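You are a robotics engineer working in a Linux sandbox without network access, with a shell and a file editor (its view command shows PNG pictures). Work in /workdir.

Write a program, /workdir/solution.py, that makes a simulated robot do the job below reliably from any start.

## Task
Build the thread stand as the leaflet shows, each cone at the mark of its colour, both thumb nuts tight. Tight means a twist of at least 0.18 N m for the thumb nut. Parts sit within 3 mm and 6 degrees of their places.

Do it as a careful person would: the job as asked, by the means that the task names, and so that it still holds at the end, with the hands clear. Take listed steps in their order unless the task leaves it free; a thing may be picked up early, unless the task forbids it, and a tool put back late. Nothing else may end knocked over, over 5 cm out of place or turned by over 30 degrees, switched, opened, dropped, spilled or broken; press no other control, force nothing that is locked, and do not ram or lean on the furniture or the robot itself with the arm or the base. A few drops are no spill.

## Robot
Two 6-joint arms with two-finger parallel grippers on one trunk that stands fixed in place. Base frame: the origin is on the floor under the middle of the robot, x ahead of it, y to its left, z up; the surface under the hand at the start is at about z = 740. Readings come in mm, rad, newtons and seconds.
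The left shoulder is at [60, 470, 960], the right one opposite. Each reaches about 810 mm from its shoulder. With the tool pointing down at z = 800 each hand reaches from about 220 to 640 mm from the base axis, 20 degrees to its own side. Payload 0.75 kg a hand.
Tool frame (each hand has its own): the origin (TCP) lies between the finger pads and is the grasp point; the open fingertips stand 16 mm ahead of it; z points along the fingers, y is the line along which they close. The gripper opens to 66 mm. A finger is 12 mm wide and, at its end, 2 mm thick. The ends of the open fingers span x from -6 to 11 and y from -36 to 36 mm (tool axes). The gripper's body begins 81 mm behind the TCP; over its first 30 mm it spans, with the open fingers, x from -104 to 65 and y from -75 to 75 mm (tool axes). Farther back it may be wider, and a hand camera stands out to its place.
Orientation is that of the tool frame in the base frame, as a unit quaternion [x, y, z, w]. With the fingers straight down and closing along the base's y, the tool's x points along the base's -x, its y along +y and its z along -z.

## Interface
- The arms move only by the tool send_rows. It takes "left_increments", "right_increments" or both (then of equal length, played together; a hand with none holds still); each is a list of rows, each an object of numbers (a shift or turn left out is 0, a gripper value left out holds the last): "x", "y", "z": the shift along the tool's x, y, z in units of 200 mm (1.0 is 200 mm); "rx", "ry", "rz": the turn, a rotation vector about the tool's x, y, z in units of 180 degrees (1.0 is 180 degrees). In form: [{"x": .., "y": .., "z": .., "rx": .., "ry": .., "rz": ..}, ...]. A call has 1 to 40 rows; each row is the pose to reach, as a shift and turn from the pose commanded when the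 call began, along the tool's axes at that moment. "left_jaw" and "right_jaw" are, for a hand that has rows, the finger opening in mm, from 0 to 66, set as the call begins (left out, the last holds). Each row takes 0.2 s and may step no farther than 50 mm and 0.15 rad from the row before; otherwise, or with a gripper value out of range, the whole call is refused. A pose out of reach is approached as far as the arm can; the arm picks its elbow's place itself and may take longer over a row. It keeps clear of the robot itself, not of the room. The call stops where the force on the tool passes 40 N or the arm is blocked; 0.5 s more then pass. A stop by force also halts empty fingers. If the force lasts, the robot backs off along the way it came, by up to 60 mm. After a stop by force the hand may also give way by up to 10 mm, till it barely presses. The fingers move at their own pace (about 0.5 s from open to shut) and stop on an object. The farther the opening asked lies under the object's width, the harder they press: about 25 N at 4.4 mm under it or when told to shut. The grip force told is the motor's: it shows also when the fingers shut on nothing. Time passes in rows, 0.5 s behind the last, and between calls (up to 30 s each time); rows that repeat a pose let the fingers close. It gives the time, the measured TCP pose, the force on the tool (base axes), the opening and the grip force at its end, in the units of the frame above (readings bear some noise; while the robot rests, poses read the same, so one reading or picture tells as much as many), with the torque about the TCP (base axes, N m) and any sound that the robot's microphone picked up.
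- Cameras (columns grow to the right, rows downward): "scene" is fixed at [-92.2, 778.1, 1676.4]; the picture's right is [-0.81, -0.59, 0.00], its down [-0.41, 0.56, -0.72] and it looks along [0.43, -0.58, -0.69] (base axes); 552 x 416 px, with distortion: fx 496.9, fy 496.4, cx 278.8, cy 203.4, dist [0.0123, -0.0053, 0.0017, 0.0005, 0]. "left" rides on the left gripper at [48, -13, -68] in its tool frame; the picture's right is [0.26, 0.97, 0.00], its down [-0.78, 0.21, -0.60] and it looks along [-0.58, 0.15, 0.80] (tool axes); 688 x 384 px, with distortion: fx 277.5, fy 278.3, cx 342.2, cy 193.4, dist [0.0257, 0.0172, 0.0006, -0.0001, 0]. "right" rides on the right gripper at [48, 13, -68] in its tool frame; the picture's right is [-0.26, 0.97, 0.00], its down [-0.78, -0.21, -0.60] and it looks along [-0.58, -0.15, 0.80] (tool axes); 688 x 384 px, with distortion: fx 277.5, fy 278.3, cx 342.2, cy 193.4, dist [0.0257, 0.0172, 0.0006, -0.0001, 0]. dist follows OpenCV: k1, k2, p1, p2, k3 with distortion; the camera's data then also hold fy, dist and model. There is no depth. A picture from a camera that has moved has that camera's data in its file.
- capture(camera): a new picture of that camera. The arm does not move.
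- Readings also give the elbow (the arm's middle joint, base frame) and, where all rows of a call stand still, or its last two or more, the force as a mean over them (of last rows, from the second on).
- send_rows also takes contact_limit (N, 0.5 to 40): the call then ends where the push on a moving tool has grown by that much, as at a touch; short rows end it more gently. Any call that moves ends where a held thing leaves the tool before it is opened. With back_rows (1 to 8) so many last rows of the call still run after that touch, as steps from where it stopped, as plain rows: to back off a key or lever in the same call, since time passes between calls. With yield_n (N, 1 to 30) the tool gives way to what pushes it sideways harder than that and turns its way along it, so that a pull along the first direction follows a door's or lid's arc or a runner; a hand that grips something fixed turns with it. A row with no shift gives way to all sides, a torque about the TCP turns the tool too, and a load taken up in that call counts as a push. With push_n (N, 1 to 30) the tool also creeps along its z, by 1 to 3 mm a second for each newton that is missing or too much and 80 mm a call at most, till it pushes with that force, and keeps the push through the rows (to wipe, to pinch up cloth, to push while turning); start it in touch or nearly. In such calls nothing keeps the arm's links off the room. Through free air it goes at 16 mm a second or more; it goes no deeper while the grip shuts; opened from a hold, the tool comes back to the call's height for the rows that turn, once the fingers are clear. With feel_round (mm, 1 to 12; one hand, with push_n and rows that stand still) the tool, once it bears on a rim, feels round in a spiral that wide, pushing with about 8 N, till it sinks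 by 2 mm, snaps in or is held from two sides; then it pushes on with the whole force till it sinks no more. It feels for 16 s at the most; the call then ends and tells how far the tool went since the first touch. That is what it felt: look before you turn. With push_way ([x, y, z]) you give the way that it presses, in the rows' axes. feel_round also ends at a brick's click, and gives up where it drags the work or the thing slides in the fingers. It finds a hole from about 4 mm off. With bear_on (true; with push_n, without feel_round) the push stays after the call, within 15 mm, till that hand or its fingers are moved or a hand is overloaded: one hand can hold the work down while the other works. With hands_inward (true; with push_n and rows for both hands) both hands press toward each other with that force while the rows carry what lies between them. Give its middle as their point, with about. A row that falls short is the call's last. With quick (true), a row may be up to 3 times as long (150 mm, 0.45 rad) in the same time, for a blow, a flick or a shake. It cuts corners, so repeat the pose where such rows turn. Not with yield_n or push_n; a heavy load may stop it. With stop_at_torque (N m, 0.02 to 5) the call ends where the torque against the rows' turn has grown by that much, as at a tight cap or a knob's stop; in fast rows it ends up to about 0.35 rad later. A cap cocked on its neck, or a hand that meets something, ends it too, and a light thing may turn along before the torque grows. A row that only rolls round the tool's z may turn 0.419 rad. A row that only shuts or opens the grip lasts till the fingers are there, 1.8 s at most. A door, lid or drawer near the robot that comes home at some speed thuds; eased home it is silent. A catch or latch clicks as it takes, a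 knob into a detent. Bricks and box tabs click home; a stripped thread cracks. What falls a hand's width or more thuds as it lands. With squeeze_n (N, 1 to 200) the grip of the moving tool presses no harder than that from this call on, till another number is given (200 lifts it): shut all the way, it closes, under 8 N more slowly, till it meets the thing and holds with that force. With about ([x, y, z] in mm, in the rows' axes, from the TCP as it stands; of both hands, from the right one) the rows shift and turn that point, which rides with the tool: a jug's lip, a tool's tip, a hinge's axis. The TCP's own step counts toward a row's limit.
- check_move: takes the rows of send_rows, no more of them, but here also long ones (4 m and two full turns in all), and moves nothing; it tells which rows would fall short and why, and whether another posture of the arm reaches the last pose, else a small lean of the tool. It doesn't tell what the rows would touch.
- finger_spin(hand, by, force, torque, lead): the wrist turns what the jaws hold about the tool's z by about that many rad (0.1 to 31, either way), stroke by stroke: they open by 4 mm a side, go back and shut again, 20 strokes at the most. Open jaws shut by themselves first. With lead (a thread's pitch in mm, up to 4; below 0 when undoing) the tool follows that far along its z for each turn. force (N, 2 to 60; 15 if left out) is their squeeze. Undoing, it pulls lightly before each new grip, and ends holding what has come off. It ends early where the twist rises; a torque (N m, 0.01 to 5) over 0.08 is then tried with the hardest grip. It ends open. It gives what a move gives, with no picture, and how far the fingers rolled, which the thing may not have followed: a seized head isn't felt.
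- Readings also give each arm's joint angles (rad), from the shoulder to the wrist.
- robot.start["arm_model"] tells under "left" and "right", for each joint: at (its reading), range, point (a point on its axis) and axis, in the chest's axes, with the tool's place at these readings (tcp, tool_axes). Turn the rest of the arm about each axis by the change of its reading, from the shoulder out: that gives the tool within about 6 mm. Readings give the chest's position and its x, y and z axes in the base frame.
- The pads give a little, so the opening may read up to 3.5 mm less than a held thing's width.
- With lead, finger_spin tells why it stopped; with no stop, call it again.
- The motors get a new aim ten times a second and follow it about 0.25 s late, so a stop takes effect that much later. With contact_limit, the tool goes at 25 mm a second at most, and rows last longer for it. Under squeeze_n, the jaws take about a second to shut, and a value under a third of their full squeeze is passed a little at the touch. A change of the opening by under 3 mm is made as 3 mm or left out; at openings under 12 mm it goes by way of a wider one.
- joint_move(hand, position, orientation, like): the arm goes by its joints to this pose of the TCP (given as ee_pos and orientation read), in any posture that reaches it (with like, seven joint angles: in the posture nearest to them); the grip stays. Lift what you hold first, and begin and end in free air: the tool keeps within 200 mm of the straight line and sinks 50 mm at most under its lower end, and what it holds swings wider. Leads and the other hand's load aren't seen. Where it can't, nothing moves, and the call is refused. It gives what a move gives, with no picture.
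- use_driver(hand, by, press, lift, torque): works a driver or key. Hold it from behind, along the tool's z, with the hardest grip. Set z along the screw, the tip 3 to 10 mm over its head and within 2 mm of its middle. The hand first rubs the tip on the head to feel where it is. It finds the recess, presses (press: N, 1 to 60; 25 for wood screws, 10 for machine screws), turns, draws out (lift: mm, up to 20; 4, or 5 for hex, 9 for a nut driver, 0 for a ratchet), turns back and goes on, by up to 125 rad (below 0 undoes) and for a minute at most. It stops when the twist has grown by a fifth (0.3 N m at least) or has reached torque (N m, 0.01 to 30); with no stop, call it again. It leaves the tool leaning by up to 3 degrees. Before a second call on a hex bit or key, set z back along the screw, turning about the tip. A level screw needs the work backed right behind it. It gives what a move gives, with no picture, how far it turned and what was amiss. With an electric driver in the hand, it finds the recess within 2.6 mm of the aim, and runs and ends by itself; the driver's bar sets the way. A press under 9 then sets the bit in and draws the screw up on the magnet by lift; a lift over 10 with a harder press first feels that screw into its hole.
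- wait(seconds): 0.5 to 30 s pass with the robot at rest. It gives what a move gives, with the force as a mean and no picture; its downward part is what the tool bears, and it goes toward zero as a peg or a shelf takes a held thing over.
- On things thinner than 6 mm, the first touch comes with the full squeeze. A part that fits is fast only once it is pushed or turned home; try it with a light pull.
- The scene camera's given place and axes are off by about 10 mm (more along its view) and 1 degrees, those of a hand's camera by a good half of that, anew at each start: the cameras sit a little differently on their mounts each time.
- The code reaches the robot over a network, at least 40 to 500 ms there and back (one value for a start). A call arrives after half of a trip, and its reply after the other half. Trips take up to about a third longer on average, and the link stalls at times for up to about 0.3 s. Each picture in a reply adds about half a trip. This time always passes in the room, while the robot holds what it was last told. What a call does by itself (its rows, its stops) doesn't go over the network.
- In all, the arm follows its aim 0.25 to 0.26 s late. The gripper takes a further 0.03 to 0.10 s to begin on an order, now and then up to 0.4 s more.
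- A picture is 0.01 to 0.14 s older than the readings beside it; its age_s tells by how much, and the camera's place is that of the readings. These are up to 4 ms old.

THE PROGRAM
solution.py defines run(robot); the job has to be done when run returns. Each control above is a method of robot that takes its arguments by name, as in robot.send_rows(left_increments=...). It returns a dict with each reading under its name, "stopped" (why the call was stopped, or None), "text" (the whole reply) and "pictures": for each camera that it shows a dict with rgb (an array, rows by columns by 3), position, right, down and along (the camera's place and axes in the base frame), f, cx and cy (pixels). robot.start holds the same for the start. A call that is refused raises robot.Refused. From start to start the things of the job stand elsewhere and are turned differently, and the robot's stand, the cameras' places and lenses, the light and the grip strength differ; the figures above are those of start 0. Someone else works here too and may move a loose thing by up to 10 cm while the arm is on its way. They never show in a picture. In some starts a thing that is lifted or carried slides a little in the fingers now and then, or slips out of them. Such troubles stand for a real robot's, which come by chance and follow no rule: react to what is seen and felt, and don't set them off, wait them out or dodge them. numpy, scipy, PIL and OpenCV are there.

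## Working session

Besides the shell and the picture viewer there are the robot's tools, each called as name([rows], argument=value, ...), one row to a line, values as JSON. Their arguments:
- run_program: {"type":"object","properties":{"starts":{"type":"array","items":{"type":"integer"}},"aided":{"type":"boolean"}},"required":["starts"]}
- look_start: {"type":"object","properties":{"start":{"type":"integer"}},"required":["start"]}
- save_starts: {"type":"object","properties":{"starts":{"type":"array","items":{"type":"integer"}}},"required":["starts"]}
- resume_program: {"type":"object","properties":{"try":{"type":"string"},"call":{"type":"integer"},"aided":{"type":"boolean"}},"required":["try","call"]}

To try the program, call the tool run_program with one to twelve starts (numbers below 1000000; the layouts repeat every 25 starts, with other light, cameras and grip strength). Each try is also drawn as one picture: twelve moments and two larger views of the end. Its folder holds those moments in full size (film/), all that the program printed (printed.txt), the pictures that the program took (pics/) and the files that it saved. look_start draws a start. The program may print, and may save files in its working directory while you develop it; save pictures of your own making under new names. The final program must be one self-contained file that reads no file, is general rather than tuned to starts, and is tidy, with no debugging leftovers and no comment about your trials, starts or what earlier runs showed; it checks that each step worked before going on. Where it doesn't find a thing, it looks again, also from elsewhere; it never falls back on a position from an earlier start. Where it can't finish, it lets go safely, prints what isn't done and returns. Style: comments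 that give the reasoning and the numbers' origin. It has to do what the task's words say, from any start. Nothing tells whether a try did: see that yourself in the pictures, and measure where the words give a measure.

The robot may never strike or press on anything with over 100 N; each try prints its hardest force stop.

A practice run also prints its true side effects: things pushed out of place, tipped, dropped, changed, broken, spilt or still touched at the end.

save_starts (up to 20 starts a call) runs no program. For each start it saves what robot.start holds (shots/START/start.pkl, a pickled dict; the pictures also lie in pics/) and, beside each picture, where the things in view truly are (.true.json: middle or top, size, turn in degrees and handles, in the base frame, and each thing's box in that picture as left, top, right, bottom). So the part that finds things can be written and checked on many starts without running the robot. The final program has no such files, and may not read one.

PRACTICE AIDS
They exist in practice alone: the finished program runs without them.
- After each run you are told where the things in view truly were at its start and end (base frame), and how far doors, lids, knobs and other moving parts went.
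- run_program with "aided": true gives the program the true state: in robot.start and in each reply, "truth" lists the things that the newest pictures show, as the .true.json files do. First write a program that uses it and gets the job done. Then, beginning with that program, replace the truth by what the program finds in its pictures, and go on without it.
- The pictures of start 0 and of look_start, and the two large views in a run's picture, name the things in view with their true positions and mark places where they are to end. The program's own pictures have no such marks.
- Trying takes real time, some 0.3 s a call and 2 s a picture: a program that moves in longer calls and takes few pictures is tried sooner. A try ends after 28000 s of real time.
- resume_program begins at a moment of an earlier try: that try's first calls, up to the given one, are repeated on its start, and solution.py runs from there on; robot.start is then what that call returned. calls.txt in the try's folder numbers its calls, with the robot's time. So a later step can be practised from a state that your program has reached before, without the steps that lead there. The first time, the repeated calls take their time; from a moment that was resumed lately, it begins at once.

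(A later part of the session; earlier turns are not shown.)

```bash
cd /workdir; sed -n 215,440p runs/023_start17/log.txt | cut -c1-210
```

```text
  #188 t372 l travel [523. 137. 810.] miss [ 0.28  1.3  -2.66] cpu 0.1 dur 3.6
  #189 t372 l look cpu 0.3: foot[98/5] leafl[99/5][3.1 0.  0. ][ 0.  0. -0.]
   #190 t374 l glide z37.0 miss [ 0.25  0.85 -0.19] rot [ 0.01  0.13 -0.23] F [-2.7  2.5  1.6] g46.1 lag [ 3  4 15 -1  6  1] 
  #191 t374 l look cpu 0.2:
   #192 t376 l glide z24.9 miss [-0.35 -0.52 -0.37] rot [-0.22  0.17  0.44] F [-3.6  1.6  1.5] g46.1 lag [ 0  5 13 10  8 -6] 
   #193 t377 l glide z20.4 miss [ 0.76 -2.01  1.06] rot [ 0.13 -0.28 -0.1 ] F [-3.2  1.3  0.9] g46.1 lag [-4  6  9  3  7 -5] 
   #194 t378 l glide z20.4 miss [ 0.45 -0.28 -0.33] rot [-0.09 -0.05  0.2 ] F [ 1.2 -2.4 -1.2] g46.1 lag [-4 27 -4  3  6 -2] 
   #195 t380 l jaw (0,) -> 28.2 f24.8 F [ 1.6 -0.5  0.1]
   #196 t382 l glide z25.0 miss [-2.53  1.71 -3.67] rot [0.28 0.65 0.01] F [ 0.8 -1.7 -2.6] g28.2 lag [ 1 57  1 -5  3  7] 
  #197 t382 l look cpu 0.2: holde*[96/26][-0.4  0.4  0.2][ 0.1 -0.  -0. ]
== checkpoint 197
#197 t382 PUT the middle holder at [426.  59. 777.]
   #198 send_rows: stopped in row 8 (left hand): the held thing left the tool; the commanded pose is now the measured one ['heard: thud', 'stopped in row 8 (left hand): the held thing left the tool; the command
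#198 t384 SETBACK the left arm fell short: stopped in row 8 (left hand): the held thing left the tool; the commanded pose is now the measured one
   LOSE holder
   #200 t386 l jaw (46,) -> 46.1 f0.1 F [-0.9  0.5  0. ]
== checkpoint 200
  #200 t386 trace cpu 0.0 hints []
  #201 t390 l travel [510. 165. 942.] miss [-0.08  0.08 -0.68] cpu 0.1 dur 3.5
   #202 t391 l jaw (66.0,) -> 65.9 f0.0 F [-3.   2.1 -1.1]
  #203 t391 l look cpu 0.4: foot[84/15] leafl[96/7][-5.3  5.9  0. ][-0.   0.  -0.1]
  #203 t391 trace cpu 0.8 hints [[574.0, 26.0, 757.0], [574.0, 26.0, 755.0], [573.0, 28.0, 761.0]]
  #204 t398 l travel [497.  -6. 876.] miss [ 0.48 -0.29  1.38] cpu 0.1 dur 6.9
  #205 t398 l look cpu 0.3: foot[84/31]
  #205 t398 trace cpu 1.3 hints [[572.0, 30.0, 760.0], [573.0, 29.0, 758.0], [573.0, 31.0, 757.0]]
  #207 t408 l travel [485.  43. 843.] miss [-2.34  2.59 -3.97] cpu 0.1 dur 10.1
  #208 t408 l look cpu 0.4: foot[74/12] leafl[98/6][2.8 1.8 0. ][0. 0. 0.]
     bear 0.88 [572.  30. 758.] tilt 179
     bear 0.86 [573.  29. 757.] tilt 177
     bear 0.89 [572.  30. 758.] tilt 179
#208 t408 RECOVER holder belief [572.  29. 756.] tilt 179 truth [576.0, 25.0, 757.0] tilt 180
  plan cpu 16.2 holder belief [572.  29. 756.] tilt 179 truth [576.0, 25.0, 757.0] tilt 180 -> a free spot [ 522. -165.  761.] tilt 108
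#208 t408 PICK holder at [572.  30. 773.] by right lean 40 score 9.5
  #209 t440 l travel [ 250.  560. 1060.] miss [0.35 0.02 1.26] cpu 0.6 dur 32.1
   #210 t442 r jaw (46,) -> 45.8 f0.1 F [ 1.  -1.3  0.8]
  #211 t446 r travel [505. -41. 884.] miss [-3.58  3.37 -2.24] cpu 0.2 dur 4.6
  #212 t446 r look cpu 0.3: foot[95/11]
  #213 t450 r travel [545.   0. 814.] miss [-0.86  2.01 -1.59] cpu 0.1 dur 3.3
  #214 t450 r look cpu 0.3: leafl[94/6][ 0.8 -0.5  0. ][-0.  0. -0.]
   #215 t452 r glide z46.4 miss [-0.62 -0.58 -1.75] rot [-0.04  0.52  0.09] F [-5.6 -4.6  1.6] g45.8 lag [  5  17   3   9  10 -10] 
  #216 t452 r look cpu 0.2:
   #217 t454 r glide z36.6 miss [-2.89  0.97 -1.51] rot [-0.15  0.22 -0.04] F [-5.3 -5.7  2.1] g45.8 lag [ 3 13 14  7  0 -7] 
   #218 t455 r glide z32.8 miss [-1.83  2.35 -1.62] rot [-0.15 -0.03  0.05] F [-6.  -5.8  0.7] g45.8 lag [ 7 19  6  7  0 -6] 
   #219 t456 r glide z32.8 miss [-0.37  1.09 -1.01] rot [-0.14  0.12 -0.08] F [ 5.4  4.9 -3. ] g45.8 lag [  8  65 -10   8   7  -3] 
   #220 t457 r jaw (0,) -> 28.2 f25.3 F [ 5.5  5.8 -0.2]
   #221 t459 r glide z58.1 miss [ 0.25  0.15 -1.92] rot [-0.01  0.22  0.37] F [ 6.7  4.4 -3.1] g28.5 lag [  5  67 -10   7   6  -3] 
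  #222 t459 r look cpu 1.7: holde*[81/20][ 0.2 -0.9 -0.6][-0.9  0.3 -0. ]
== checkpoint 222
#222 t459 PUT a free spot at [ 522. -165.  761.]
  #223 t466 r travel [ 522. -168.  785.] miss [-1.32  3.47 -0.35] cpu 0.2 dur 6.8
  #224 t466 r look cpu 0.8: holde*[83/20]
   #225 t468 r glide z24.7 miss [-2.29  1.18 -0.52] rot [ 0.02  0.17 -0.39] F [-3.6 -3.8  0.8] g28.2 lag [  8  14   7   9   6 -10] 
   #226 t469 r glide z19.2 miss [-1.04  2.68  2.41] rot [ 0.32 -0.13  0.18] F [-3.8 -3.9  2.5] g28.2 lag [ 8  9  8  4  5 -4] 
  #227 t469 r look cpu 0.8: holde*[86/20]
   #228 t471 r jaw (46,) -> 46.2 f0.1 F [-2.5 -2.9  0.9]
   #229 t473 r glide z68.7 miss [-2.36  1.45 -4.36] rot [-0.11  0.02 -0.6 ] F [-0.7 -1.4 -1.2] g46.2 lag [ 3 61  9  5 -6 -2] 
  #230 t473 r look cpu 0.2: holde[86/27][ 3.1 -0.3  0.1][-0.4 -6.9  0. ]
== checkpoint 230
  plan cpu 7.1 holder belief [ 526. -177.  755.] tilt 101 truth [529.0, -181.0, 754.0] tilt 99 -> a free spot [ 435. -250.  743.] tilt 12
#230 t473 PICK holder at [ 520. -162.  759.] by right lean 46 score 10.7
  #231 t488 r travel [ 537. -213.  804.] miss [-1.01  2.91 -0.91] cpu 0.2 dur 14.1
  #232 t488 r look cpu 0.5: foot[66/45][-0.3  0.4  0. ][-0.  0.  0.] holde[73/31][1.5 0.5 0.4][0.3 0.1 0. ] leafl[80/7][-0.5  0.7  0. ][-0.  0. -0.]
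   #233 t490 r glide z37.1 miss [-1.07 -0.58 -1.26] rot [-0.23  0.29  0.18] F [0.  0.1 1.7] g46.2 lag [  2  15  -8 -11   5   5] 
  #234 t490 r look cpu 0.5: foot[62/37]
   #235 t492 r glide z27.8 miss [-0.77  2.17 -0.3 ] rot [-0.35  0.25 -0.1 ] F [-4.7 -1.8  2. ] g46.2 lag [  6  18  -2 -16   8  12] 
   #236 t493 r glide z24.4 miss [0.82 2.48 0.69] rot [ 0.31 -0.16 -0.39] F [ 0.1 -0.5  0.3] g46.2 lag [ 5 16 -9 -7  4  4] 
   #237 t494 r glide z24.4 miss [-0.69  1.82 -0.42] rot [-0.12 -0.05 -0.11] F [1.6 1.4 0.1] g46.2 lag [  9  29 -11   2  -4  -6] 
   #238 t495 r jaw (0,) -> 28.2 f25.1 F [2.6 0.9 2.5]
   #239 t496 r glide z42.1 miss [-1.68 -0.98 -5.44] rot [-0.58  0.27  0.73] F [ 4.8  1.6 -2.8] g28.2 lag [  7  66 -13  -6  -2   1] 
  #240 t496 r look cpu 1.4: foot[56/27] holde*[52/23]
== checkpoint 240
#240 t496 PUT a free spot at [ 435. -250.  743.]
  #241 t504 r travel [ 441. -252.  778.] miss [1.19 0.84 1.6 ] cpu 0.2 dur 7.6
  #242 t504 r look cpu 2.1: foot[98/6] holde*[91/23][-0.3 -0.2  1.8][-0.6 -2.1  0.3]
   #243 t508 r glide z7.0 miss [ 0.98  1.23 -0.14] rot [ 0.23 -0.17 -0.01] F [ 1.  -0.1  0.5] g28.2 lag [  5  17 -16  -1   8   5] 
   #244 t509 r glide z1.5 miss [0.15 0.88 3.62] rot [ 0.15  0.19 -0.02] F [-3.1 -2.2  9. ] g28.2 lag [  6  11 -13  -4  17   5] 
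  #245 t509 r look cpu 0.1: holde*[90/23]
   #246 t510 r jaw (46,) -> 45.8 f0.1 F [4.  1.4 9.5]
   #247 t513 r glide z57.5 miss [-1.12  1.22  0.19] rot [0.29 0.14 0.17] F [-5.3 -1.9  1.2] g46.1 lag [ 8 15  4  1 -2 -4] 
  #248 t513 r look cpu 0.2: foot[97/6] holde[77/32][ 2.  -0.3  0. ][ 0.  0. -0.]
== checkpoint 248
  plan cpu 0.2 holder belief [ 433. -249.  757.] tilt 0 truth [435.0, -253.0, 757.0] tilt 0 -> the middle holder [425.  60. 777.] tilt 0
#248 t513 PICK holder at [ 433. -249.  740.] by right lean 25 score 11.5
  #250 t521 r travel [ 494. -261.  892.] miss [ 0.36  0.67 -2.5 ] cpu 0.1 dur 7.9
  #251 t521 r look cpu 0.3: foot[86/39]
  #252 t523 r travel [ 457. -254.  810.] miss [ 0.83  0.85 -0.15] cpu 0.1 dur 2.5
  #253 t523 r look cpu 0.2: foot[79/15]
   #254 t525 r glide z37.0 miss [0.36 0.29 1.57] rot [ 0.15  0.29 -0.04] F [1.2 0.3 1.5] g46.1 lag [ 3 10 -5 -5  2  4] 
  #255 t525 r look cpu 0.1: foot[89/6]
   #256 t527 r glide z25.0 miss [ 0.9   0.   -0.18] rot [0.17 0.17 0.15] F [ 1.1 -0.3  0.7] g46.1 lag [ 2 11 -8 -4  1  5] 
   #257 t528 r glide z20.4 miss [-1.03  0.19 -1.73] rot [-0.18 -0.27 -0.09] F [-1.9 -1.1  0.9] g46.1 lag [  3  16 -10  -4   5   3] 
   #258 t529 r glide z20.4 miss [-1.02  0.3  -2.23] rot [-0.09 -0.27  0.36] F [ 2.9  0.8 -2.7] g46.1 lag [  6  58 -10   1   5  -1] 
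   #259 t530 r glide z20.4 miss [-0.72  0.19 -1.13] rot [-0.06 -0.15 -0.12] F [ 2.7  0.6 -3. ] g46.1 lag [  7  60 -10   2   5   0] 
   #260 t531 r jaw (0,) -> 28.0 f25.9 F [ 3.4  2.  -0.9]
   #261 t533 r glide z25.0 miss [-1.44 -0.76 -3.07] rot [-0.13 -0.24 -0.06] F [ 2.5  0.7 -2. ] g28.0 lag [  4  58  -4   2  -6 -11] 
  #262 t533 r look cpu 1.1: foot[79/7] holde*[88/26][-0.2  0.1  0.3][-0.1 -0.2 -0. ]
== checkpoint 262
#262 t533 PUT the middle holder at [425.  60. 777.]
  #263 t541 r travel [425.  60. 897.] miss [-2.07 -1.2   0.  ] cpu 0.2 dur 8.0
  #264 t541 r look cpu 0.4: foot[85/30] holde*[93/26]
   #265 t543 r glide z124.1 miss [ 0.41  0.21 -1.19] rot [ 0.27 -0.07  0.23] F [0.7 1.2 1.7] g28.0 lag [ 4 10  1  4  4 -3] 
      trim asked [0.4 0.  0.  0.  2.8 0. ] got [ 0.2  0.5  4.6  1.4 -3.4 -1.7]
   #267 t546 TAP beside [0.01 0.33] ended [-1.22 -1.09 -7.64] F [-1.3 -2.8  1.1]
  #268 t546 r look cpu 0.4: foot[77/22] holde*[93/26]
   #269 t548 r glide z85.3 miss [ 0.   -0.22  1.15] rot [ 0.1  -0.05  0.22] F [2.3 1.1 2.6] g28.0 lag [ 6  9 -2  1  6 -2] 
   #270 t550 r glide z63.1 miss [ 0.04 -0.23  0.39] rot [0.21 0.1  0.18] F [0.5 0.8 0.5] g28.0 lag [ 7 12 -7  1 10 -3] 
   #271 t552 r glide z40.9 miss [ 0.11 -0.07  0.56] rot [-0.04 -0.06  0.27] F [0.8 0.9 1.7] g28.0 lag [ 5 10 -2  6  3 -6] 
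   #272 t553 r glide z35.4 miss [0.78 0.77 1.63] rot [ 0.11 -0.46 -0.41] F [-0.7 -4.   6.8] g28.0 lag [ 4  9  6 -1 -2  1] 
  #273 t553 r look cpu 1.3: foot[82/12] holde*[80/22]
   #274 t556 r jaw (46,) -> 46.1 f0.1 F [-2.4 -3.8  0.6]
   #275 t558 r glide z106.7 miss [ 0.52  0.69 -0.74] rot [-0.05  0.03 -0.13] F [ 3.2  5.6 -1.5] g46.1 lag [  2  62 -10   7   3 -13] 
  #276 t558 r look cpu 0.6: foot[73/25][-0.   0.3 -0. ][-0.  0. -0.]
== checkpoint 276
  #277 t564 r travel [ 250. -400. 1040.] miss [-0.05  0.42 -3.01] cpu 0.4 dur 6.3
  #278 t570 l travel [406. 122. 857.] miss [-0.21  0.31 -0.27] cpu 0.4 dur 6.0
  #279 t570 l look cpu 0.3: foot[79/36]
#279 t570 SEATED the middle holder True off [-0.26  0.38 -0.09] tilt 0.6
== checkpoint 279
  plan cpu 22.7 cone belief [574. 371. 827.] tilt 0 truth [580.0, 367.0, 824.0] tilt 0 -> a free spot [558. 383. 740.] tilt 0
#279 t570 PICK cone at [574. 371. 740.] by left lean 30 score 16.0
  #280 t598 l travel [505. 389. 996.] miss [-0.9   1.    0.53] cpu 0.2 dur 27.5
  #281 t598 l look cpu 0.3: leafl[94/7][-3.7  2.5 -0. ][-0.   0.   0.1]
  #282 t600 l travel [548. 378. 918.] miss [-0.29 -0.71 -0.86] cpu 0.1 dur 2.5
  #283 t600 l look cpu 0.2:
   #284 t602 l glide z146.0 miss [-0.41 -1.04 -0.38] rot [-0.05 -0.   -0.09] F [-3.4  0.2  0.2] g65.9 lag [ -1   1  18  11   2 -14] 
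  #285 t602 l look cpu 0.2:
   #286 t604 l glide z134.4 miss [-0.78 -0.53 -0.73] rot [0.16 0.1  0.13] F [-3.7  0.5  0.5] g65.9 lag [-3  2 19  4  3 -4] 
   #287 t605 l glide z130.1 miss [ 1.12 -0.55  0.  ] rot [ 0.15 -0.01  0.13] F [-4.2  0.8  0.2] g65.9 lag [ 0  5 12 -7  6  9] 
   #288 t607 l jaw (0,) -> 44.0 f25.4 F [-3.7  0.4 -1.2]
   #289 t609 l glide z25.0 miss [ 0.03  1.62 -2.53] rot [-0.36  0.3  -0.04] F [ 0.8  0.2 -4.1] g44.0 lag [ 0 51 13  8 -1 -6] 
  #290 t609 l look cpu 1.7: cone*[90/23][0.8 0.1 0.4][-0.  -0.1 -0.4]
== checkpoint 290
#290 t609 PUT a free spot at [558. 383. 740.]
  #291 t612 l travel [561. 381. 892.] miss [-0.35 -0.88 -2.09] cpu 0.2 dur 3.7
  #292 t612 l look cpu 1.0: cone*[86/25][ 0.2  0.1 -0. ][ 0.  -0.1 -0. ] post [86/6][-3.9 -0.4 -0. ][-0.   0.   0.6]
   #293 t615 l glide z3.7 miss [-0.46 -1.03 -1.27] rot [0.37 0.1  0.02] F [ 0.5 -0.5  0.6] g44.0 lag [  0   6  -1 -11   6  11] 
   #294 t616 l glide z-1.8 miss [ 2.68 -1.17  2.13] rot [-0.1  -0.41  0.04] F [-1.3 -0.4  5.7] g44.0 lag [ 0  0 -3  1  0 -2] 
  #295 t616 l look cpu 0.9: cone*[84/25][ 0.  -0.2  0. ][-0.1  0.  -0. ]
   #296 t618 l jaw (66.0,) -> 65.9 f0.0 F [ 0.9  0.2 -0.1]
   #297 t621 l glide z177.8 miss [0.21 0.44 0.65] rot [ 0.09 -0.37  0.14] F [ 3.7 -1.4 -1. ] g65.9 lag [  0  39   5 -12  -7  16] 
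  #298 t621 l look cpu 0.3: post [83/7][-0.6  0.8 -0. ][-0.   0.  -0.9]
== checkpoint 298
  plan cpu 0.1 holder belief [700. 361. 757.] tilt 0 truth [707.0, 355.0, 757.0] tilt 0 -> the left holder [425. 170. 777.] tilt 0
#298 t621 PICK holder at [700. 361. 740.] by left lean 20 score 10.7
   #299 t623 l jaw (46,) -> 45.9 f0.0 F [ 2.9  0.  -0.9]
  #300 t628 l travel [651. 348. 897.] miss [ 8.06  4.16 33.31] cpu 0.2 dur 5.2
   LOSE holder
  #301 t628 l look cpu 0.1: holde[18/29]MISSLOST
#301 t628 SETBACK the holder has been moved
== checkpoint 301
  #301 t628 trace cpu 0.7 hints [[689.0, 389.0, 754.0], [686.0, 393.0, 754.0], [688.0, 389.0, 754.0]]
  #303 t637 l travel [682. 380. 881.] miss [ 2.1  -1.07  2.49] cpu 0.2 dur 9.3
   #304 t638 l jaw (66.0,) -> 65.9 f0.0 F [-4.1  0.6 -0.3]
  #305 t638 l look cpu 0.3: cone[19/10]MISS
  #305 t638 trace cpu 1.4 hints [[657.0, 382.0, 799.0], [657.0, 381.0, 799.0], [655.0, 383.0, 800.0]]
  #306 t643 l travel [628. 424. 917.] miss [0.19 0.47 1.43] cpu 0.1 dur 5.0
  #307 t643 l look cpu 0.6: foot[77/30] cone[22/36]MISS post [15/11]MISS[ 0.4 -0.1 -0. ][0.  0.  0.4] post[82/15][ 0.8 -0.3  0. ][ 0.6  0.2 -0.1] leafl[90/8][-2.7  0.3  0. ][-0.  0.  0.]
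  #307 t643 trace cpu 6.5 hints [[640.0, 382.0, 754.0], [637.0, 387.0, 754.0], [639.0, 381.0, 756.0]]
  #308 t654 l travel [614. 404. 882.] miss [ 5.87 -2.96 40.52] cpu 0.1 dur 10.9
  #309 t654 l look cpu 0.4: foot[68/23] cone[17/41]MISS
  #309 t654 trace cpu 9.0 hints [[633.0, 391.0, 754.0], [633.0, 390.0, 756.0], [638.0, 389.0, 761.0]]
   #310 send_rows: stopped in row 10 (left hand): the force on the tool passed its limit at 40 N (the readings are from after the stop); the commanded pose is now the measured one ['stops so far: 1, the hardest
#310 t666 SETBACK the left arm fell short: stopped in row 10 (left hand): the force on the tool passed its limit at 40 N (the readings are from after the stop); the commanded pose is now the measured one
== checkpoint 310
  #310 t666 trace cpu 9.8 hints [[635.0, 391.0, 760.0], [633.0, 390.0, 755.0], [632.0, 393.0, 754.0]]
   #311 joint_move: None ['stops so far: 1, the hardest at 40 N']
   #312 send_rows: None ['stops so far: 1, the hardest at 40 N']
   #313 send_rows: None ['stops so far: 1, the hardest at 40 N']
  #313 t688 l travel [613. 354. 887.] miss [-1.49  1.77 -4.71] cpu 0.3 dur 21.4
  #314 t688 l look cpu 0.4: foot[84/20] cone[14/43]MISS
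  #314 t688 trace cpu 11.7 hints [[641.0, 384.0, 756.0], [636.0, 387.0, 754.0], [641.0, 376.0, 755.0]]
   #315 send_rows: None ['stops so far: 1, the hardest at 40 N']
  #315 t703 l travel [643. 341. 873.] miss [ 0.96  1.07 -1.24] cpu 0.2 dur 15.2
  #316 t703 l look cpu 0.3: foot[79/16] cone[20/14]MISS
  #316 t703 trace cpu 14.7 hints [[642.0, 383.0, 756.0], [642.0, 376.0, 754.0], [576.0, 151.0, 754.0]]
   #317 send_rows: None ['stops so far: 1, the hardest at 40 N']
  #317 t720 l travel [650. 350. 878.] miss [-0.38  0.1  -1.48] cpu 0.1 dur 17.0
  #318 t720 l look cpu 0.3: cone[23/21]MISS
     bear 0.85 [700. 362. 759.] tilt 0
#318 t720 RECOVER holder belief [699. 362. 757.] tilt 0 truth [707.0, 355.0, 757.0] tilt 0
  plan cpu 0.1 holder belief [699. 362. 757.] tilt 0 truth [707.0, 355.0, 757.0] tilt 0 -> the left holder [425. 170. 777.] tilt 0
#318 t720 PICK holder at [699. 362. 740.] by left lean 20 score 9.5
   #319 send_rows: None ['stops so far: 1, the hardest at 40 N']
   #319 t738 l jaw (46,) -> 45.9 f0.1 F [ 8.3 -1.1 -0.3]
   #320 send_rows: None ['stops so far: 1, the hardest at 40 N']
  #320 t745 l travel [651. 350. 897.] miss [0.31 0.86 3.42] cpu 0.1 dur 6.2
  #321 t745 l look cpu 0.1:
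   #322 send_rows: None ['stops so far: 1, the hardest at 40 N']
  #322 t748 l travel [681. 357. 812.] miss [ 9.2  -1.48 35.24] cpu 0.2 dur 3.6
  #323 t748 l look cpu 0.1:
   #324 send_rows: None ['stops so far: 1, the hardest at 40 N']
   #324 t751 l glide z37.7 miss [19.22 -2.79 73.2 ] rot [ 1.93 -6.95  1.7 ] F [-7.8  0.7 34.2] g45.9 lag [  -8 -102    1   31  -12   51] 
  #325 t751 l look cpu 0.1:
   #326 send_rows: None ['stops so far: 1, the hardest at 40 N']
   #326 t756 l glide z25.2 miss [23.77 -2.37 86.  ] rot [ 2.27 -7.87  1.62] F [-7.7 -0.5 38.9] g45.9 lag [  -9 -117  -17   36  -10   64] 
   #327 send_rows: stopped in row 5 (left hand): the force on the tool passed its limit at 40 N (the readings are from after the stop); the commanded pose is now the measured one ['stops so far: 2, the hardest 
#327 t758 SETBACK the left arm fell short: stopped in row 5 (left hand): the force on the tool passed its limit at 40 N (the readings are from after the stop); the commanded pose is now the measured one
   #328 joint_move: None ['stops so far: 2, the hardest at 40 N']
   #329 send_rows: None ['stops so far: 2, the hardest at 40 N']
   #329 t761 l glide z107.4 miss [ 1.32 -1.84  8.23] rot [ 0.06 -0.64  0.12] F [ 5.8 -2.8  3.7] g45.9 lag [-1 42 -9  2  9 11] 
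  #330 t761 l look cpu 0.1:
== checkpoint 330
  plan cpu 0.1 holder belief [699. 361. 757.] tilt 0 truth [707.0, 355.0, 757.0] tilt 0 -> the left holder [425. 170. 777.] tilt 0
#330 t761 PICK holder at [699. 361. 740.] by left lean 20 score 8.6
   #331 send_rows: None ['stops so far: 2, the hardest at 40 N']
  #331 t763 l travel [651. 350. 897.] miss [-1.83 -0.1  -6.04] cpu 0.2 dur 2.3
  #332 t763 l look cpu 0.1:
   #333 send_rows: None ['stops so far: 2, the hardest at 40 N']
  #333 t767 l travel [681. 357. 812.] miss [ 8.45 -2.45 34.51] cpu 0.3 dur 4.0
  #334 t767 l look cpu 0.1:
   #335 send_rows: None ['stops so far: 2, the hardest at 40 N']
   #335 t770 l glide z37.7 miss [ -5.81   2.12 -12.89] rot [-0.16  1.73 -1.42] F [-8.4  1.9  1. ] g45.9 lag [-2  7 10 -2  4  0] 
  #336 t770 l look cpu 0.1:
   #337 send_rows: None ['stops so far: 2, the hardest at 40 N']
   #337 t771 l glide z25.2 miss [-4.89 -0.22 -7.61] rot [-0.41  0.72  0.32] F [-12.1   2.    7.4] g45.8 lag [ 0 -3 28  0 -3 -2] 
   #338 send_rows: None ['stops so far: 2, the hardest at 40 N']
   #338 t772 l glide z20.5 miss [-2.02 -1.45 -2.84] rot [-0.15  0.64  0.28] F [-9.4  1.2  5.7] g45.8 lag [-8  4  6  1  9  3] 
   #339 send_rows: None ['stops so far: 2, the hardest at 40 N']
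   #339 t773 l glide z20.5 miss [-1.9   5.06 -1.77] rot [-0.4   0.37 -0.52] F [ 8.5 -3.2 -3. ] g45.9 lag [-1 52  9 -2  5  7] 
   #340 send_rows: None ['stops so far: 2, the hardest at 40 N']
   #340 t775 l glide z20.5 miss [-1.54  1.07 -2.86] rot [-0.22  0.4  -0.19] F [-9.7  2.5  5.3] g45.6 lag [ 4  0 11  4  5 -3] 
   #341 send_rows: None ['stops so far: 2, the hardest at 40 N']
   #341 t776 l glide z20.5 miss [-1.22 -0.14 -2.48] rot [ 0.06  0.31 -0.  ] F [ 3.7 -0.7 -0.2] g46.1 lag [ 4 38 14 -1  3 -1] 
   #342 send_rows: None ['stops so far: 2, the hardest at 40 N']
   #342 t777 l jaw (0,) -> 28.5 f25.4 F [ 0.3 -0.5  0.2]
   #343 send_rows: None ['stops so far: 2, the hardest at 40 N']
```

```bash
cd /workdir; cat src/f_world.py | sed -n 1,456p
```

```text
# ----------------------------------------------------------------------------
# The parts, and keeping track of them with the hands' cameras.
# ----------------------------------------------------------------------------

class Kind:
    """What the parts of one kind share.  turns: how many turns about z leave it the same.
    patch: the colour, height and half sizes (or radius) by which it is found.  lies: the
    tilts (degrees, from its shape) at which it can come to rest on the bench after a fall."""

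    def __init__(self, name, count, shape, turns, patch=(None,), lies=()):
        self.name, self.count, self.shape, self.patch, self.lies = name, count, shape, patch, lies
        self.turns = standing(0, 0, 0, np.arange(turns) * 2 * np.pi / turns)
        self.round = turns == ROUND
        self.corners = shape.corners()
        points = np.vstack([self.corners] + [edge[0] for edge in shape.parts])
        self.outline = points[np.unique(np.round(points / 16), axis=0, return_index=True)[1]]
        self.radius, self.low, self.high = np.hypot(points[:, 0], points[:, 1]).max(), points.min(0), points.max(0)
        self.middle = (self.low + self.high) / 2
        points = self.low + (self.high - self.low) * qmc.Halton(3, scramble=False).random(1500)
        self.body = points[shape.distance(points) < 0][:70]

    def level(self, shift):
        """The covariance of such a part that stands level and may be this far off."""
        return spread(shift, 0.05, 0.03, 0 if self.round else shift / max(self.radius, 30) / DEG)

    def askew(self, shift):
        """The covariance of such a part that lies anyhow, if its ends may be this far off."""
        x, y, z = np.maximum(self.high - self.middle, 20)
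        deviations = shift / np.array([1, 1, 1, max(y, z), max(x, z), np.inf if self.round else max(x, y)])
        carry = adjoint(pose(self.middle))
        return carry @ np.diag(deviations ** 2) @ carry.T

    def slip(self, pinch):
        """The covariance of how such a part may slip in fingers that pinch it at this pose.  It
        slides and swings between the pads; only a round one can also tip across them."""
        across = 2.5 if self.round else 0.6
        deviations = np.array([3.0, 0.5, 3.0, across * DEG, 6.0 * DEG, across * DEG])
        return adjoint(pinch) @ np.diag(deviations ** 2) @ adjoint(pinch).T

    def lowest(self, T):
        return apply(T, self.corners)[..., 2].min(-1)

    def lying(self, x, y, yaw, tilt):
        """Poses in which such a part touches the bench with this tilt, its middle over x, y."""
        T = standing(x, y, 0, yaw) @ pose(R=turn(1, tilt)) @ pose(-self.middle)
        return raised(T, TABLE_Z - self.lowest(T))

    def restings(self, x, y):
        """All the poses in which such a part may come to rest with its middle over x, y."""
        yaws = np.arange(ROUND) * 2 * np.pi / ROUND
        return np.vstack([self.lying(x, y, yaws if tilt % 180 else yaws[:ROUND // len(self.turns)], tilt * DEG)
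                          for tilt in self.lies])

    def apart(self, A, B):
        """How far two poses differ at the worst corner, but for turns that leave the part the same."""
        return np.linalg.norm(apply(A @ self.turns, self.corners) - apply(B, self.corners), axis=-1).max(1).min()


ROUND = 24      # a round part is tried in steps of 15 degrees
FOOT = Kind("foot", 1, foot_shape(), 1, ("white", PLATE_TOP, 58, 205))
CONE = Kind("cone", 3, cone_shape(), ROUND, ("green", 8, 42), (0, 99, 45))
RACK = Kind("post rack", 1, rack_shape(), 2, ("dark", 12, 52, 22))
POST = Kind("post", 2, post_shape(), 4, ("white",), (0, 90))
BAR = Kind("bar", 1, bar_shape(), 2, ("white", REST_TOP + BAR_TOP, 12, 202), (0,))
RESTS = Kind("bar rest", 1, rests_shape(), 2)
DISH = Kind("dish", 3, dish_shape(), ROUND, ("white", 7, 53), (0,))
HOLDER = Kind("holder", 3, holder_shape(), ROUND, ("dark", 15, 14), (0, 98, 180))
NUT = Kind("thumb nut", 2, nut_shape(), ROUND, ("dark", 12, 13.5), (0, 90, 180, 46))
LEAFLET = Kind("leaflet", 1, leaflet_shape(), 1)
SURROUNDINGS = surroundings_shape()

# Parts are searched for on the whole bench between its front edge and the wall.
CELL = 3.0
BENCH_X, BENCH_Y = np.meshgrid(np.arange(215, 830, CELL), np.arange(-430, 650, CELL), indexing="ij")
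# A part in view has 0.6 to 1 of its edges found, clutter about 0.2, and a nut taken for a holder 0.5.
UNSEEN, SEEN, SURE = 0.27, 0.42, 0.62
FINGER_NOISE = np.diag([1.2, 0.6, 1.8, 0.016, 0.016, 0.016]) ** 2      # their rounded edges are vague
POST_PLAY = spread(0.5, 0.2, 0.7, 1.5)                                  # in a slot or socket
LIFT, RACK_LIFT = 25.0, 40.0
# Slides (mm) and swings (degrees) in the fingers are tried in steps that one fit can bridge.
SLIDES, SWINGS = range(-12, 25, 6), (-12, 0, 12)
# The colour marks on the foot's front: the middle line of each, and their height.
MARKS, MARK_HEIGHT = [polyline([(-58, y - 14, 9.3), (-58, y + 14, 9.3)], 8) for y in SPINDLES], 8.0
# Points all over the work place, from the leaflet's lower edge.
WORK_PLACE = np.array(list(itertools.product(np.arange(BENCH_FRONT + 25, 100, 35), np.arange(-420, 480, 35), [12])))


class Part(Frame):
    def __init__(self, belief, kind):
        super().__init__(belief, None, np.eye(4), spread())
        self.kind, self.lost, self.place = kind, True, None
        self.strayed = False        # whether it has ever left its place unseen
        self.slack = spread()       # how it may move unnoticed where it now is
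        self.lift = 0.0             # how far it has to go straight up to be free
        self.colours = []           # views of its coloured spots: number, size in the picture, colour

    def rest(self, parent, local, covariance, slack, lift):
        if self.place:
            self.place.part, self.place.done, self.place = None, False, None
        self.put(parent, local, covariance)
        self.slack, self.lift, self.lost = slack, lift, False

    def stand(self, T, covariance):
        self.rest(None, T, covariance, self.kind.level(3.0), LIFT)

    def held_at(self, local):
        """Takes the part to have this pose in the fingers of the arm that it rides on."""
        self.local, self.slack = local, self.kind.slip(inverse(local) @ pose(self.parent.pinch))

    @property
    def fallen(self):
        return tilt_of(self.pose) > 25 * DEG

    def colour(self, spot=0):
        """The median of the three largest views of a spot; None if it has not been seen."""
        views = sorted((view for view in self.colours if view[0] == spot), key=lambda view: view[1])[-3:]
        return np.median([view[2] for view in views], 0) if views else None


class Shot:
    """A picture of one hand's camera, with the state of the arms at that time."""

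    def __init__(self, arm, q, view):
        self.arm, self.q, self.gap, self.view = arm, q, arm.gap, view
        self.other_arm = arm.other.spheres(arm.other.q, arm.other.gap)
        self.fits, self.missed = {}, []

    def mask_fingers(self):
        covered, g = np.zeros_like(self.view.clear), self.gap / 2
        corners = np.array([(-1.8, g, 16), (8.1, g, 16), (8.1, g + 1.9, 16), (15.6, g + 19, -23),
                            (16.6, g + 60, -24), (-32, g + 90, -60), (-32, g + 8, -66), (-1.8, g, 16)])
        for way in (1, -1):
            uv = self.view.pixels(apply(inverse(self.arm.camera.local), polyline(corners * (1, way, 1), 12)))
            cv2.fillPoly(covered, [np.clip(uv, -3000, 3000).round().astype(np.int32)], 1)
        self.view.clear = 1 - cv2.dilate(covered, np.ones((9, 9), np.uint8))

    @property
    def camera(self):
        return self.arm.tool(self.q) @ self.arm.camera.local

    def expect(self, frame):
        """A frame's pose as the camera has it, its twist for each error of the filter,
        and the covariances of that twist: by the readings' noise alone, and in all."""
        tool = self.arm.locate(self.q)
        (camera, own), (T, J) = self.arm.camera.locate(tool), tool if frame is self.arm else frame.locate()
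        T = inverse(camera) @ T
        H = J - adjoint(inverse(T)) @ own
        carry = adjoint(inverse(self.arm.camera.local @ T))
        noise = FINGER_NOISE if frame is self.arm else carry @ READING_NOISE @ carry.T * (not frame.rides_on(self.arm))
        return T, H, noise, H @ frame.belief.covariance @ H.T + noise

    def absorb(self, frame, fit):
        T, H, noise, _ = self.expect(frame)
        frame.belief.update(H, fit.information, fit.pull_from(T), noise)
        self.fits[frame] = fit

    def hidden(self, points, parts):
        """Whether these parts or the other arm hide points given in the camera's frame."""
        camera = self.camera
        centres, radii = apply(inverse(camera), self.other_arm[0]), self.other_arm[1]
        ahead = unit(points) @ centres.T
        along = np.clip(ahead, 0, np.linalg.norm(points, axis=1)[:, None])
        hidden = ((centres * centres).sum(1) - along * (2 * ahead - along) < radii ** 2).any(1)
        for part in parts:
            back = inverse(part.pose) @ camera
            hidden |= part.kind.shape.hides(back[:3, 3], apply(back, points), 0.8)
        return hidden

    def plain(self, points, parts):
        """Whether these points of the room are in plain view."""
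        points = apply(inverse(self.camera), points)
        return (points[:, 2] > 30) & self.view.shows(self.view.pixels(points)) & ~self.hidden(points, parts)

    def would_show(self, part, others):
        """Whether a part would be plain to see: near, and hardly hidden by others, whose outlines are not exact."""
        points = apply(part.pose, part.kind.body)
        points = points[self.plain(points, []) & (np.linalg.norm(points - self.camera[:3, 3], axis=1) < 400)]
        return len(points) > 12 and self.plain(points, others).mean() > 0.7

    def measure(self, kind, T, covariance, parts):
        """Fits a kind of part near T (camera frame), where these parts don't hide it."""
        fit = self.view.fit(kind.shape, T, covariance, lambda points: self.hidden(points, parts))
        return fit if fit and fit.amount >= 5 else None

    def likeness(self, colour, parts):
        """For each pixel: how much it has this colour, judged against the wooden top (so whatever
        the light), and whether it can tell, being clear of the fingers and these parts."""
        rgb = self.view.rgb + 2
        red, green, blue = rgb[::4, ::4].reshape(-1, 3).T
        wooden = (abs(blue / red - 0.53) < 0.19) & (abs(green / red - 0.77) < 0.15) & (red > 60)
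        wood = np.median(np.c_[red, green, blue][wooden], 0) if wooden.sum() > 50 else (180, 145, 100)
        red, green, blue = np.moveaxis(rgb / wood, -1, 0)
        light = np.maximum(red, green)
        # In grain and shadow the wood keeps its blue at 0.76 to 1.1 of its red, and its light over 0.42.
        vivid = np.maximum(green - 1.5 * red, 0.76 - blue / red) / 0.1
        score = {"white": np.minimum((blue - 1.2) / 0.3, (red - 0.8) / 0.2), "green": (green - 1.5 * red) / 0.2,
                 "dark": (0.58 - light) / 0.2, "vivid": vivid, "deep": np.maximum(vivid, (0.5 - light) / 0.1),
                 "strange": np.max([blue / red - 1.1, 0.76 - blue / red, 0.42 - light], 0) / 0.1}[colour]
        clear = self.view.without(self.hidden(1500 * self.view.rays(), parts))
        return (np.dstack([np.clip(score, 0, 1), np.ones_like(score)]) * clear).astype(np.float32)


class Tally:
    """The likenesses of several shots, to be looked up at points of the room."""

    def __init__(self, likenesses):
        self.layers = [(inverse(shot.camera), shot.view, image) for shot, image in likenesses.items()]

    def at(self, points):
        """How many of the shots show the colour at each point, and how many can tell."""
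        total = 0
        for back, view, image in self.layers:
            seen = apply(back, points)
            total = total + sample(image, np.where(seen[..., 2:] > 30, view.pixels(seen), -9), cv2.BORDER_CONSTANT)
        return np.moveaxis(total, -1, 0)


def bench_plane(level):
    return np.dstack([BENCH_X, BENCH_Y, np.full_like(BENCH_X, TABLE_Z + level)])


def peaks(rating, bench, least, apart):
    """The cells of the bench's grid with the highest ratings, one by one, leaving out the neighbours' places."""
    points = apply(inverse(bench), bench_plane(10).reshape(-1, 3))
    rating = rating * ((SURROUNDINGS.distance(points) > 0) & (points[:, 0] > BENCH_FRONT)).reshape(rating.shape)
    while rating.max() > least:
        cell = np.unravel_index(rating.argmax(), rating.shape)
        yield cell
        rating[np.hypot(BENCH_X - BENCH_X[cell], BENCH_Y - BENCH_Y[cell]) < apart] = 0


def patches(shots, kind, parts, bench, count):
    """The likeliest poses of a kind on the bench, by its colour patch in these shots.
    Each shot is laid on the plane of the patch, where all views of it coincide."""
    colour, level, *size = kind.patch
    total, views = Tally({shot: shot.likeness(colour, parts) for shot in shots}).at(bench_plane(level))
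    maps = total / np.maximum(views, 1), np.minimum(views, 1)
    half = int((np.linalg.norm(size) + 20) / CELL)
    offsets = np.dstack(np.mgrid[-half:half + 1, -half:half + 1]) * CELL
    yaws = DEG * (np.zeros(1) if kind.round else np.arange(-90, 90, 8) if kind is RACK else np.arange(-42, 43, 1.5))
    ratings = np.zeros((len(yaws), *BENCH_X.shape), np.float32)
    for rating, yaw in zip(ratings, yaws):
        x, y = np.moveaxis(np.abs(offsets @ turn(2, yaw)[:2, :2]), -1, 0)
        beyond = np.hypot(x, y) - size[0] if kind.round else np.maximum(x - size[0], y - size[1])
        for sign, mask in ((1, beyond < 0), (-1, (beyond > 6) & (beyond < 18))):      # the patch, a band round it
            kernel = (mask / mask.sum()).astype(np.float32)
            amount, shown = (cv2.filter2D(m, -1, kernel, borderType=cv2.BORDER_CONSTANT) for m in maps)
            rating += sign * amount / np.maximum(shown, 0.4)
    cells = itertools.islice(peaks(ratings.max(0), bench, 0.3, 1.8 * min(size)), count)
    return [standing(BENCH_X[cell], BENCH_Y[cell], TABLE_Z + REST_TOP * (kind is BAR), yaws[ratings.argmax(0)[cell]])
            for cell in cells]


class World:
    """Both arms and all parts.  A part is lost until a picture has shown it."""

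    def __init__(self, robot):
        self.belief = Belief()
        self.left, self.right = self.arms = [Arm(robot, side, self.belief) for side in ("left", "right")]
        self.left.other, self.right.other = self.right, self.left
        self.parts = [Part(self.belief, kind) for kind in (FOOT, CONE, RACK, POST, BAR, RESTS, DISH, HOLDER, NUT, LEAFLET)
                      for _ in range(kind.count)]
        self.foot, self.rack, self.bar, self.rests, self.leaflet = (
            self.of(kind)[0] for kind in (FOOT, RACK, BAR, RESTS, LEAFLET))
        self.leaflet.stand(standing(650, 105, TABLE_Z), spread(60, yaw=1.5))    # at the back of the work place
        self.probe = Frame(self.belief, None, np.eye(4), spread())      # stands in for a part being tried
        self.open_view = {}                                             # each camera's view past open fingers
        self.odds = np.ones(len(WORK_PLACE))                            # of finding a lost part at each point
        self.trail = []                                                 # the last shots since a part was lost

    def of(self, kind):
        return [part for part in self.parts if part.kind is kind]

    def lost(self):
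        return [part for part in self.parts if part.lost]

    def known(self, but=()):
        return [part for part in self.parts if not any(part.rides_on(other) for other in [*self.lost(), *but])]

    def shoot(self, arm, fingers=False):
        shot = Shot(arm, arm.q, View(arm.robot.capture(camera=arm.side)["pictures"][arm.side]))
        if fingers:         # they tell how the camera sits on the hand
            T, _, _, covariance = shot.expect(arm)
            fit = shot.view.fit(fingers_shape(shot.gap), T, covariance)
            if fit and fit.support > 0.55:
                shot.absorb(arm, fit)
        shot.mask_fingers()
        self.open_view.setdefault(arm, shot.view)
        return shot

    def match(self, shot, part):
        """Whether the shot shows the part about where it is believed; None if it can't tell."""
        others = [other for other in self.known() if other is not part]
        T, _, _, tight = shot.expect(part)
        fit = shot.measure(part.kind, T, tight + part.slack / 25, others)
        if part.parent in self.arms and not (fit and fit.support > 0.9):
            fit = self.catch_up(shot, part, fit, others)
            T, _, _, tight = shot.expect(part)
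        elif fit and fit.support < SURE:
            wide = shot.measure(part.kind, T, tight + part.slack, others)
            fit = wide if wide and wide.support > fit.support + 0.08 else fit
        if fit is None or fit.support < SEEN:
            return False if fit and fit.support < UNSEEN and fit.amount > 9 else None
        if fit.evidence(T, tight + part.slack) > fit.evidence(T, tight) + 2:       # it has moved
            part.loosen(part.slack)
        shot.absorb(part, fit)
        self.note_colours(shot, part, others)
        return True

    def catch_up(self, shot, part, fit, others, rounds=2):
        """A load may have slid or swung in the fingers by more than one fit can follow.  It is tried
        from several such poses and taken to one that explains clearly more edges, if any: the
        farther off, the more.  Gives the best fit."""
        (T, _, _, tight), pinch, start = shot.expect(part), part.parent.pinch, part.local
        down, least, best = unit(-part.parent.pose[2, :3] * (1, 0, 1)), max(fit.merit if fit else 0, 0) + 0.8, None
        for slide, swing in itertools.product(SLIDES, SWINGS):
            local = pose(pinch, turn(1, swing * DEG)) @ pose(slide * down - pinch) @ start
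            trial = shot.measure(part.kind, T @ inverse(start) @ local, tight + part.slack, others)
            if trial and trial.support > SURE:
                way = untwist(inverse(T) @ trial.pose)
                merit = trial.merit - 0.1 * np.sqrt(way @ np.linalg.solve(part.slack, way))
                if merit > least:
                    fit, least, best = trial, merit, local
        if best is None:
            return fit
        part.held_at(best)
        part.loosen(part.slack)
        return self.catch_up(shot, part, fit, others, rounds - 1) if rounds > 1 else fit

    def note_colours(self, shot, part, others):
        """Notes the colour of a cone's thread, or of each mark on the foot's front."""
        T = shot.expect(part)[0]
        eye = inverse(T)[:3, 3]
        if part.kind is FOOT:
            spots, across = MARKS, MARK_HEIGHT * UP
        elif part.kind is CONE:
            out = unit(eye * (1, 1, 0))
            spots, across = [23.4 * out + polyline([55 * UP, 115 * UP], 8)], 20 * np.cross(UP, out)
        else:
            return
        for number, spot in enumerate(spots):
            uv = shot.view.pixels(apply(T, spot))
            sides = np.array([uv[-1] - uv[0], shot.view.pixels(apply(T, spot[4] + across)) - uv[4]])
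            size = abs(np.linalg.det(sides)) / np.linalg.norm(sides, axis=1).max()      # its narrow side, in px
            clear = shot.plain(apply(part.pose, spot), others) & ~part.kind.shape.hides(eye, spot, -0.4)
            if size > 6.5 and clear.sum() > 5:      # narrower, it takes on the colours beside it
                part.colours.append((number, size, np.median(shot.view.colours(uv[clear]), 0) * shot.view.gain))

    def confirm(self, shots, kind, T, covariance):
        """How well the shots bear out a part near T, with the best shot and its fit."""
        self.probe.put(None, T, covariance)
        others, fits = [part for part in self.known() if kind is not FOOT or part is not self.foot], []
        for shot in shots:
            seen, _, _, wide = shot.expect(self.probe)
            fits.append((shot, shot.measure(kind, seen, wide, others)))
        fits = [(shot, fit) for shot, fit in fits if fit]
        if not fits:
            return 0, None, None
        support = np.average([fit.support for _, fit in fits], weights=[fit.amount for _, fit in fits])
        return support, *max(fits, key=lambda pair: (pair[1].support - UNSEEN) * pair[1].amount)

    def anchor(self, shots):
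        """An arm's first pictures may be centimetres off.  The foot, found by its colour in
        the shot that shows it best, ties that arm to the other."""
        trials = [(*self.confirm([shot], FOOT, T, FOOT.level(5)), T)
                  for shot in shots for T in patches([shot], FOOT, [], self.leaflet.pose, 1)]
        trials = [trial for trial in trials if trial[0] > SURE and trial[2].amount > 25]
        if not trials:
            raise Trouble(f"the {shots[0].arm.side} camera does not show the foot")
        _, shot, fit, T = max(trials, key=lambda trial: trial[2].merit)
        if self.foot.lost:
            self.foot.stand(T, FOOT.level(40))
        shot.absorb(self.foot, fit)

    def chart(self, shots):
        """Finds the parts in shots of both arms, and with them where each arm truly is."""
        for arm in self.arms:
            self.anchor([shot for shot in shots if shot.arm is arm])
        for shot in shots:
            self.match(shot, self.foot)
            self.match(shot, self.leaflet)
        self.find(shots)
        self.refilter(shots)
        for arm in self.arms:
            fits = [shot.fits[self.foot] for shot in shots if shot.arm is arm and self.foot in shot.fits]
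            if sum(fit.merit > 2.5 for fit in fits) < 2:
                raise Trouble(f"the {arm.side} camera's pictures of the foot do not agree")

    def find(self, shots):
        """Searches the shots for lost parts that stand as at the start, the large ones
        first: they hide the rest.  One that may have fallen is left to a closer search."""
        for kinds in ([FOOT], [CONE], [RACK], [POST], [BAR], [DISH], [HOLDER, NUT]):
            lost = [part for part in self.lost()
                    if part.kind in kinds and (part.kind in (FOOT, RACK, POST) or not part.strayed)]
            if not lost or kinds == [POST] and self.rack.lost:
                continue
            if kinds == [POST]:
                poses, covariance = [self.rack.pose @ pose((x, 0, RACK_FLOOR)) for x in RACK_SLOTS], 3 * POST_PLAY
            else:
                poses = patches(shots, kinds[0], self.known(), self.leaflet.pose, len(lost) + 2)
                covariance = kinds[0].level(5)
            trials = [max(((*self.confirm(shots, kind, T, covariance), kind, T) for kind in kinds),
                          key=lambda trial: trial[0]) for T in poses]
            trials = [trial for trial in trials if trial[0] > (SURE if NUT in kinds else SEEN)]
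            for _, best, fit, kind, T in sorted(trials, key=lambda trial: (UNSEEN - trial[0]) * trial[2].amount ** 0.5):
                part = next((part for part in lost if part.lost and part.kind is kind), None)
                rivals = [other for other in self.known() if other.kind in kinds]
                if part and all(np.linalg.norm((other.pose - T)[:3, 3]) > 1.5 * kind.radius for other in rivals):
                    self.restore(part, T)
                    best.absorb(part, fit)
                    for shot in shots:
                        if shot is not best:
                            self.match(shot, part)
        for shot in shots if self.lost() else []:
            points = apply(self.leaflet.pose, WORK_PLACE)
            near = np.linalg.norm(points - shot.camera[:3, 3], axis=1) < 450
            self.odds[near & shot.plain(points, self.known())] *= 0.3

    def lose(self, part):
        """A part that has gone is most likely within 10 cm of where it was."""
        part.stand(part.pose, spread())
        part.lost, part.strayed, part.colours, self.trail = True, True, part.colours * (part is self.foot), []
        away = np.linalg.norm((apply(self.leaflet.pose, WORK_PLACE) - part.pose[:3, 3])[:, :2], axis=1)
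        self.odds = np.maximum(self.odds, 1 + 30 * np.exp(-(away / 110) ** 2))

    def restore(self, part, T):
        part.stand(T, part.kind.level(20))
        if part.kind is POST:
            part.rest(self.rack, inverse(self.rack.pose) @ T, POST_PLAY, POST_PLAY, RACK_LIFT)
        if part.kind is BAR:
            self.rests.stand(raised(T, -REST_TOP), spread())

    def refilter(self, shots):
        """The first updates were made about poses that were far off.  This forgets what
        they taught, starts from where they led, and takes in all the shots anew."""
        for shot in shots:
            for part in self.known([self.rests]):
                self.match(shot, part)
        self.belief.forget()
        for shot in shots:
            for frame, fit in list(shot.fits.items()):
                shot.absorb(frame, fit)

    def look(self, arm):
        """Takes a picture and refines all that it shows.  A loose part that has gone from its
        place is lost.  While one is, it may be what hides another, so no more are given up."""
        shot = self.shoot(arm)
        parts = sorted(self.known([self.rests]), key=lambda part: not part.rides_on(arm))
        shot.missed = [part for part in parts if self.match(shot, part) is False]
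        for part in [] if self.lost() else shot.missed:
            if (part.parent in (None, self.rack) and part is not self.leaflet and part in self.known()
                    and shot.would_show(part, self.known([part]))):
                self.lose(part)
        self.find([shot])
        self.trail = self.trail[-5:] + [shot] if self.lost() else []
        return shot
```

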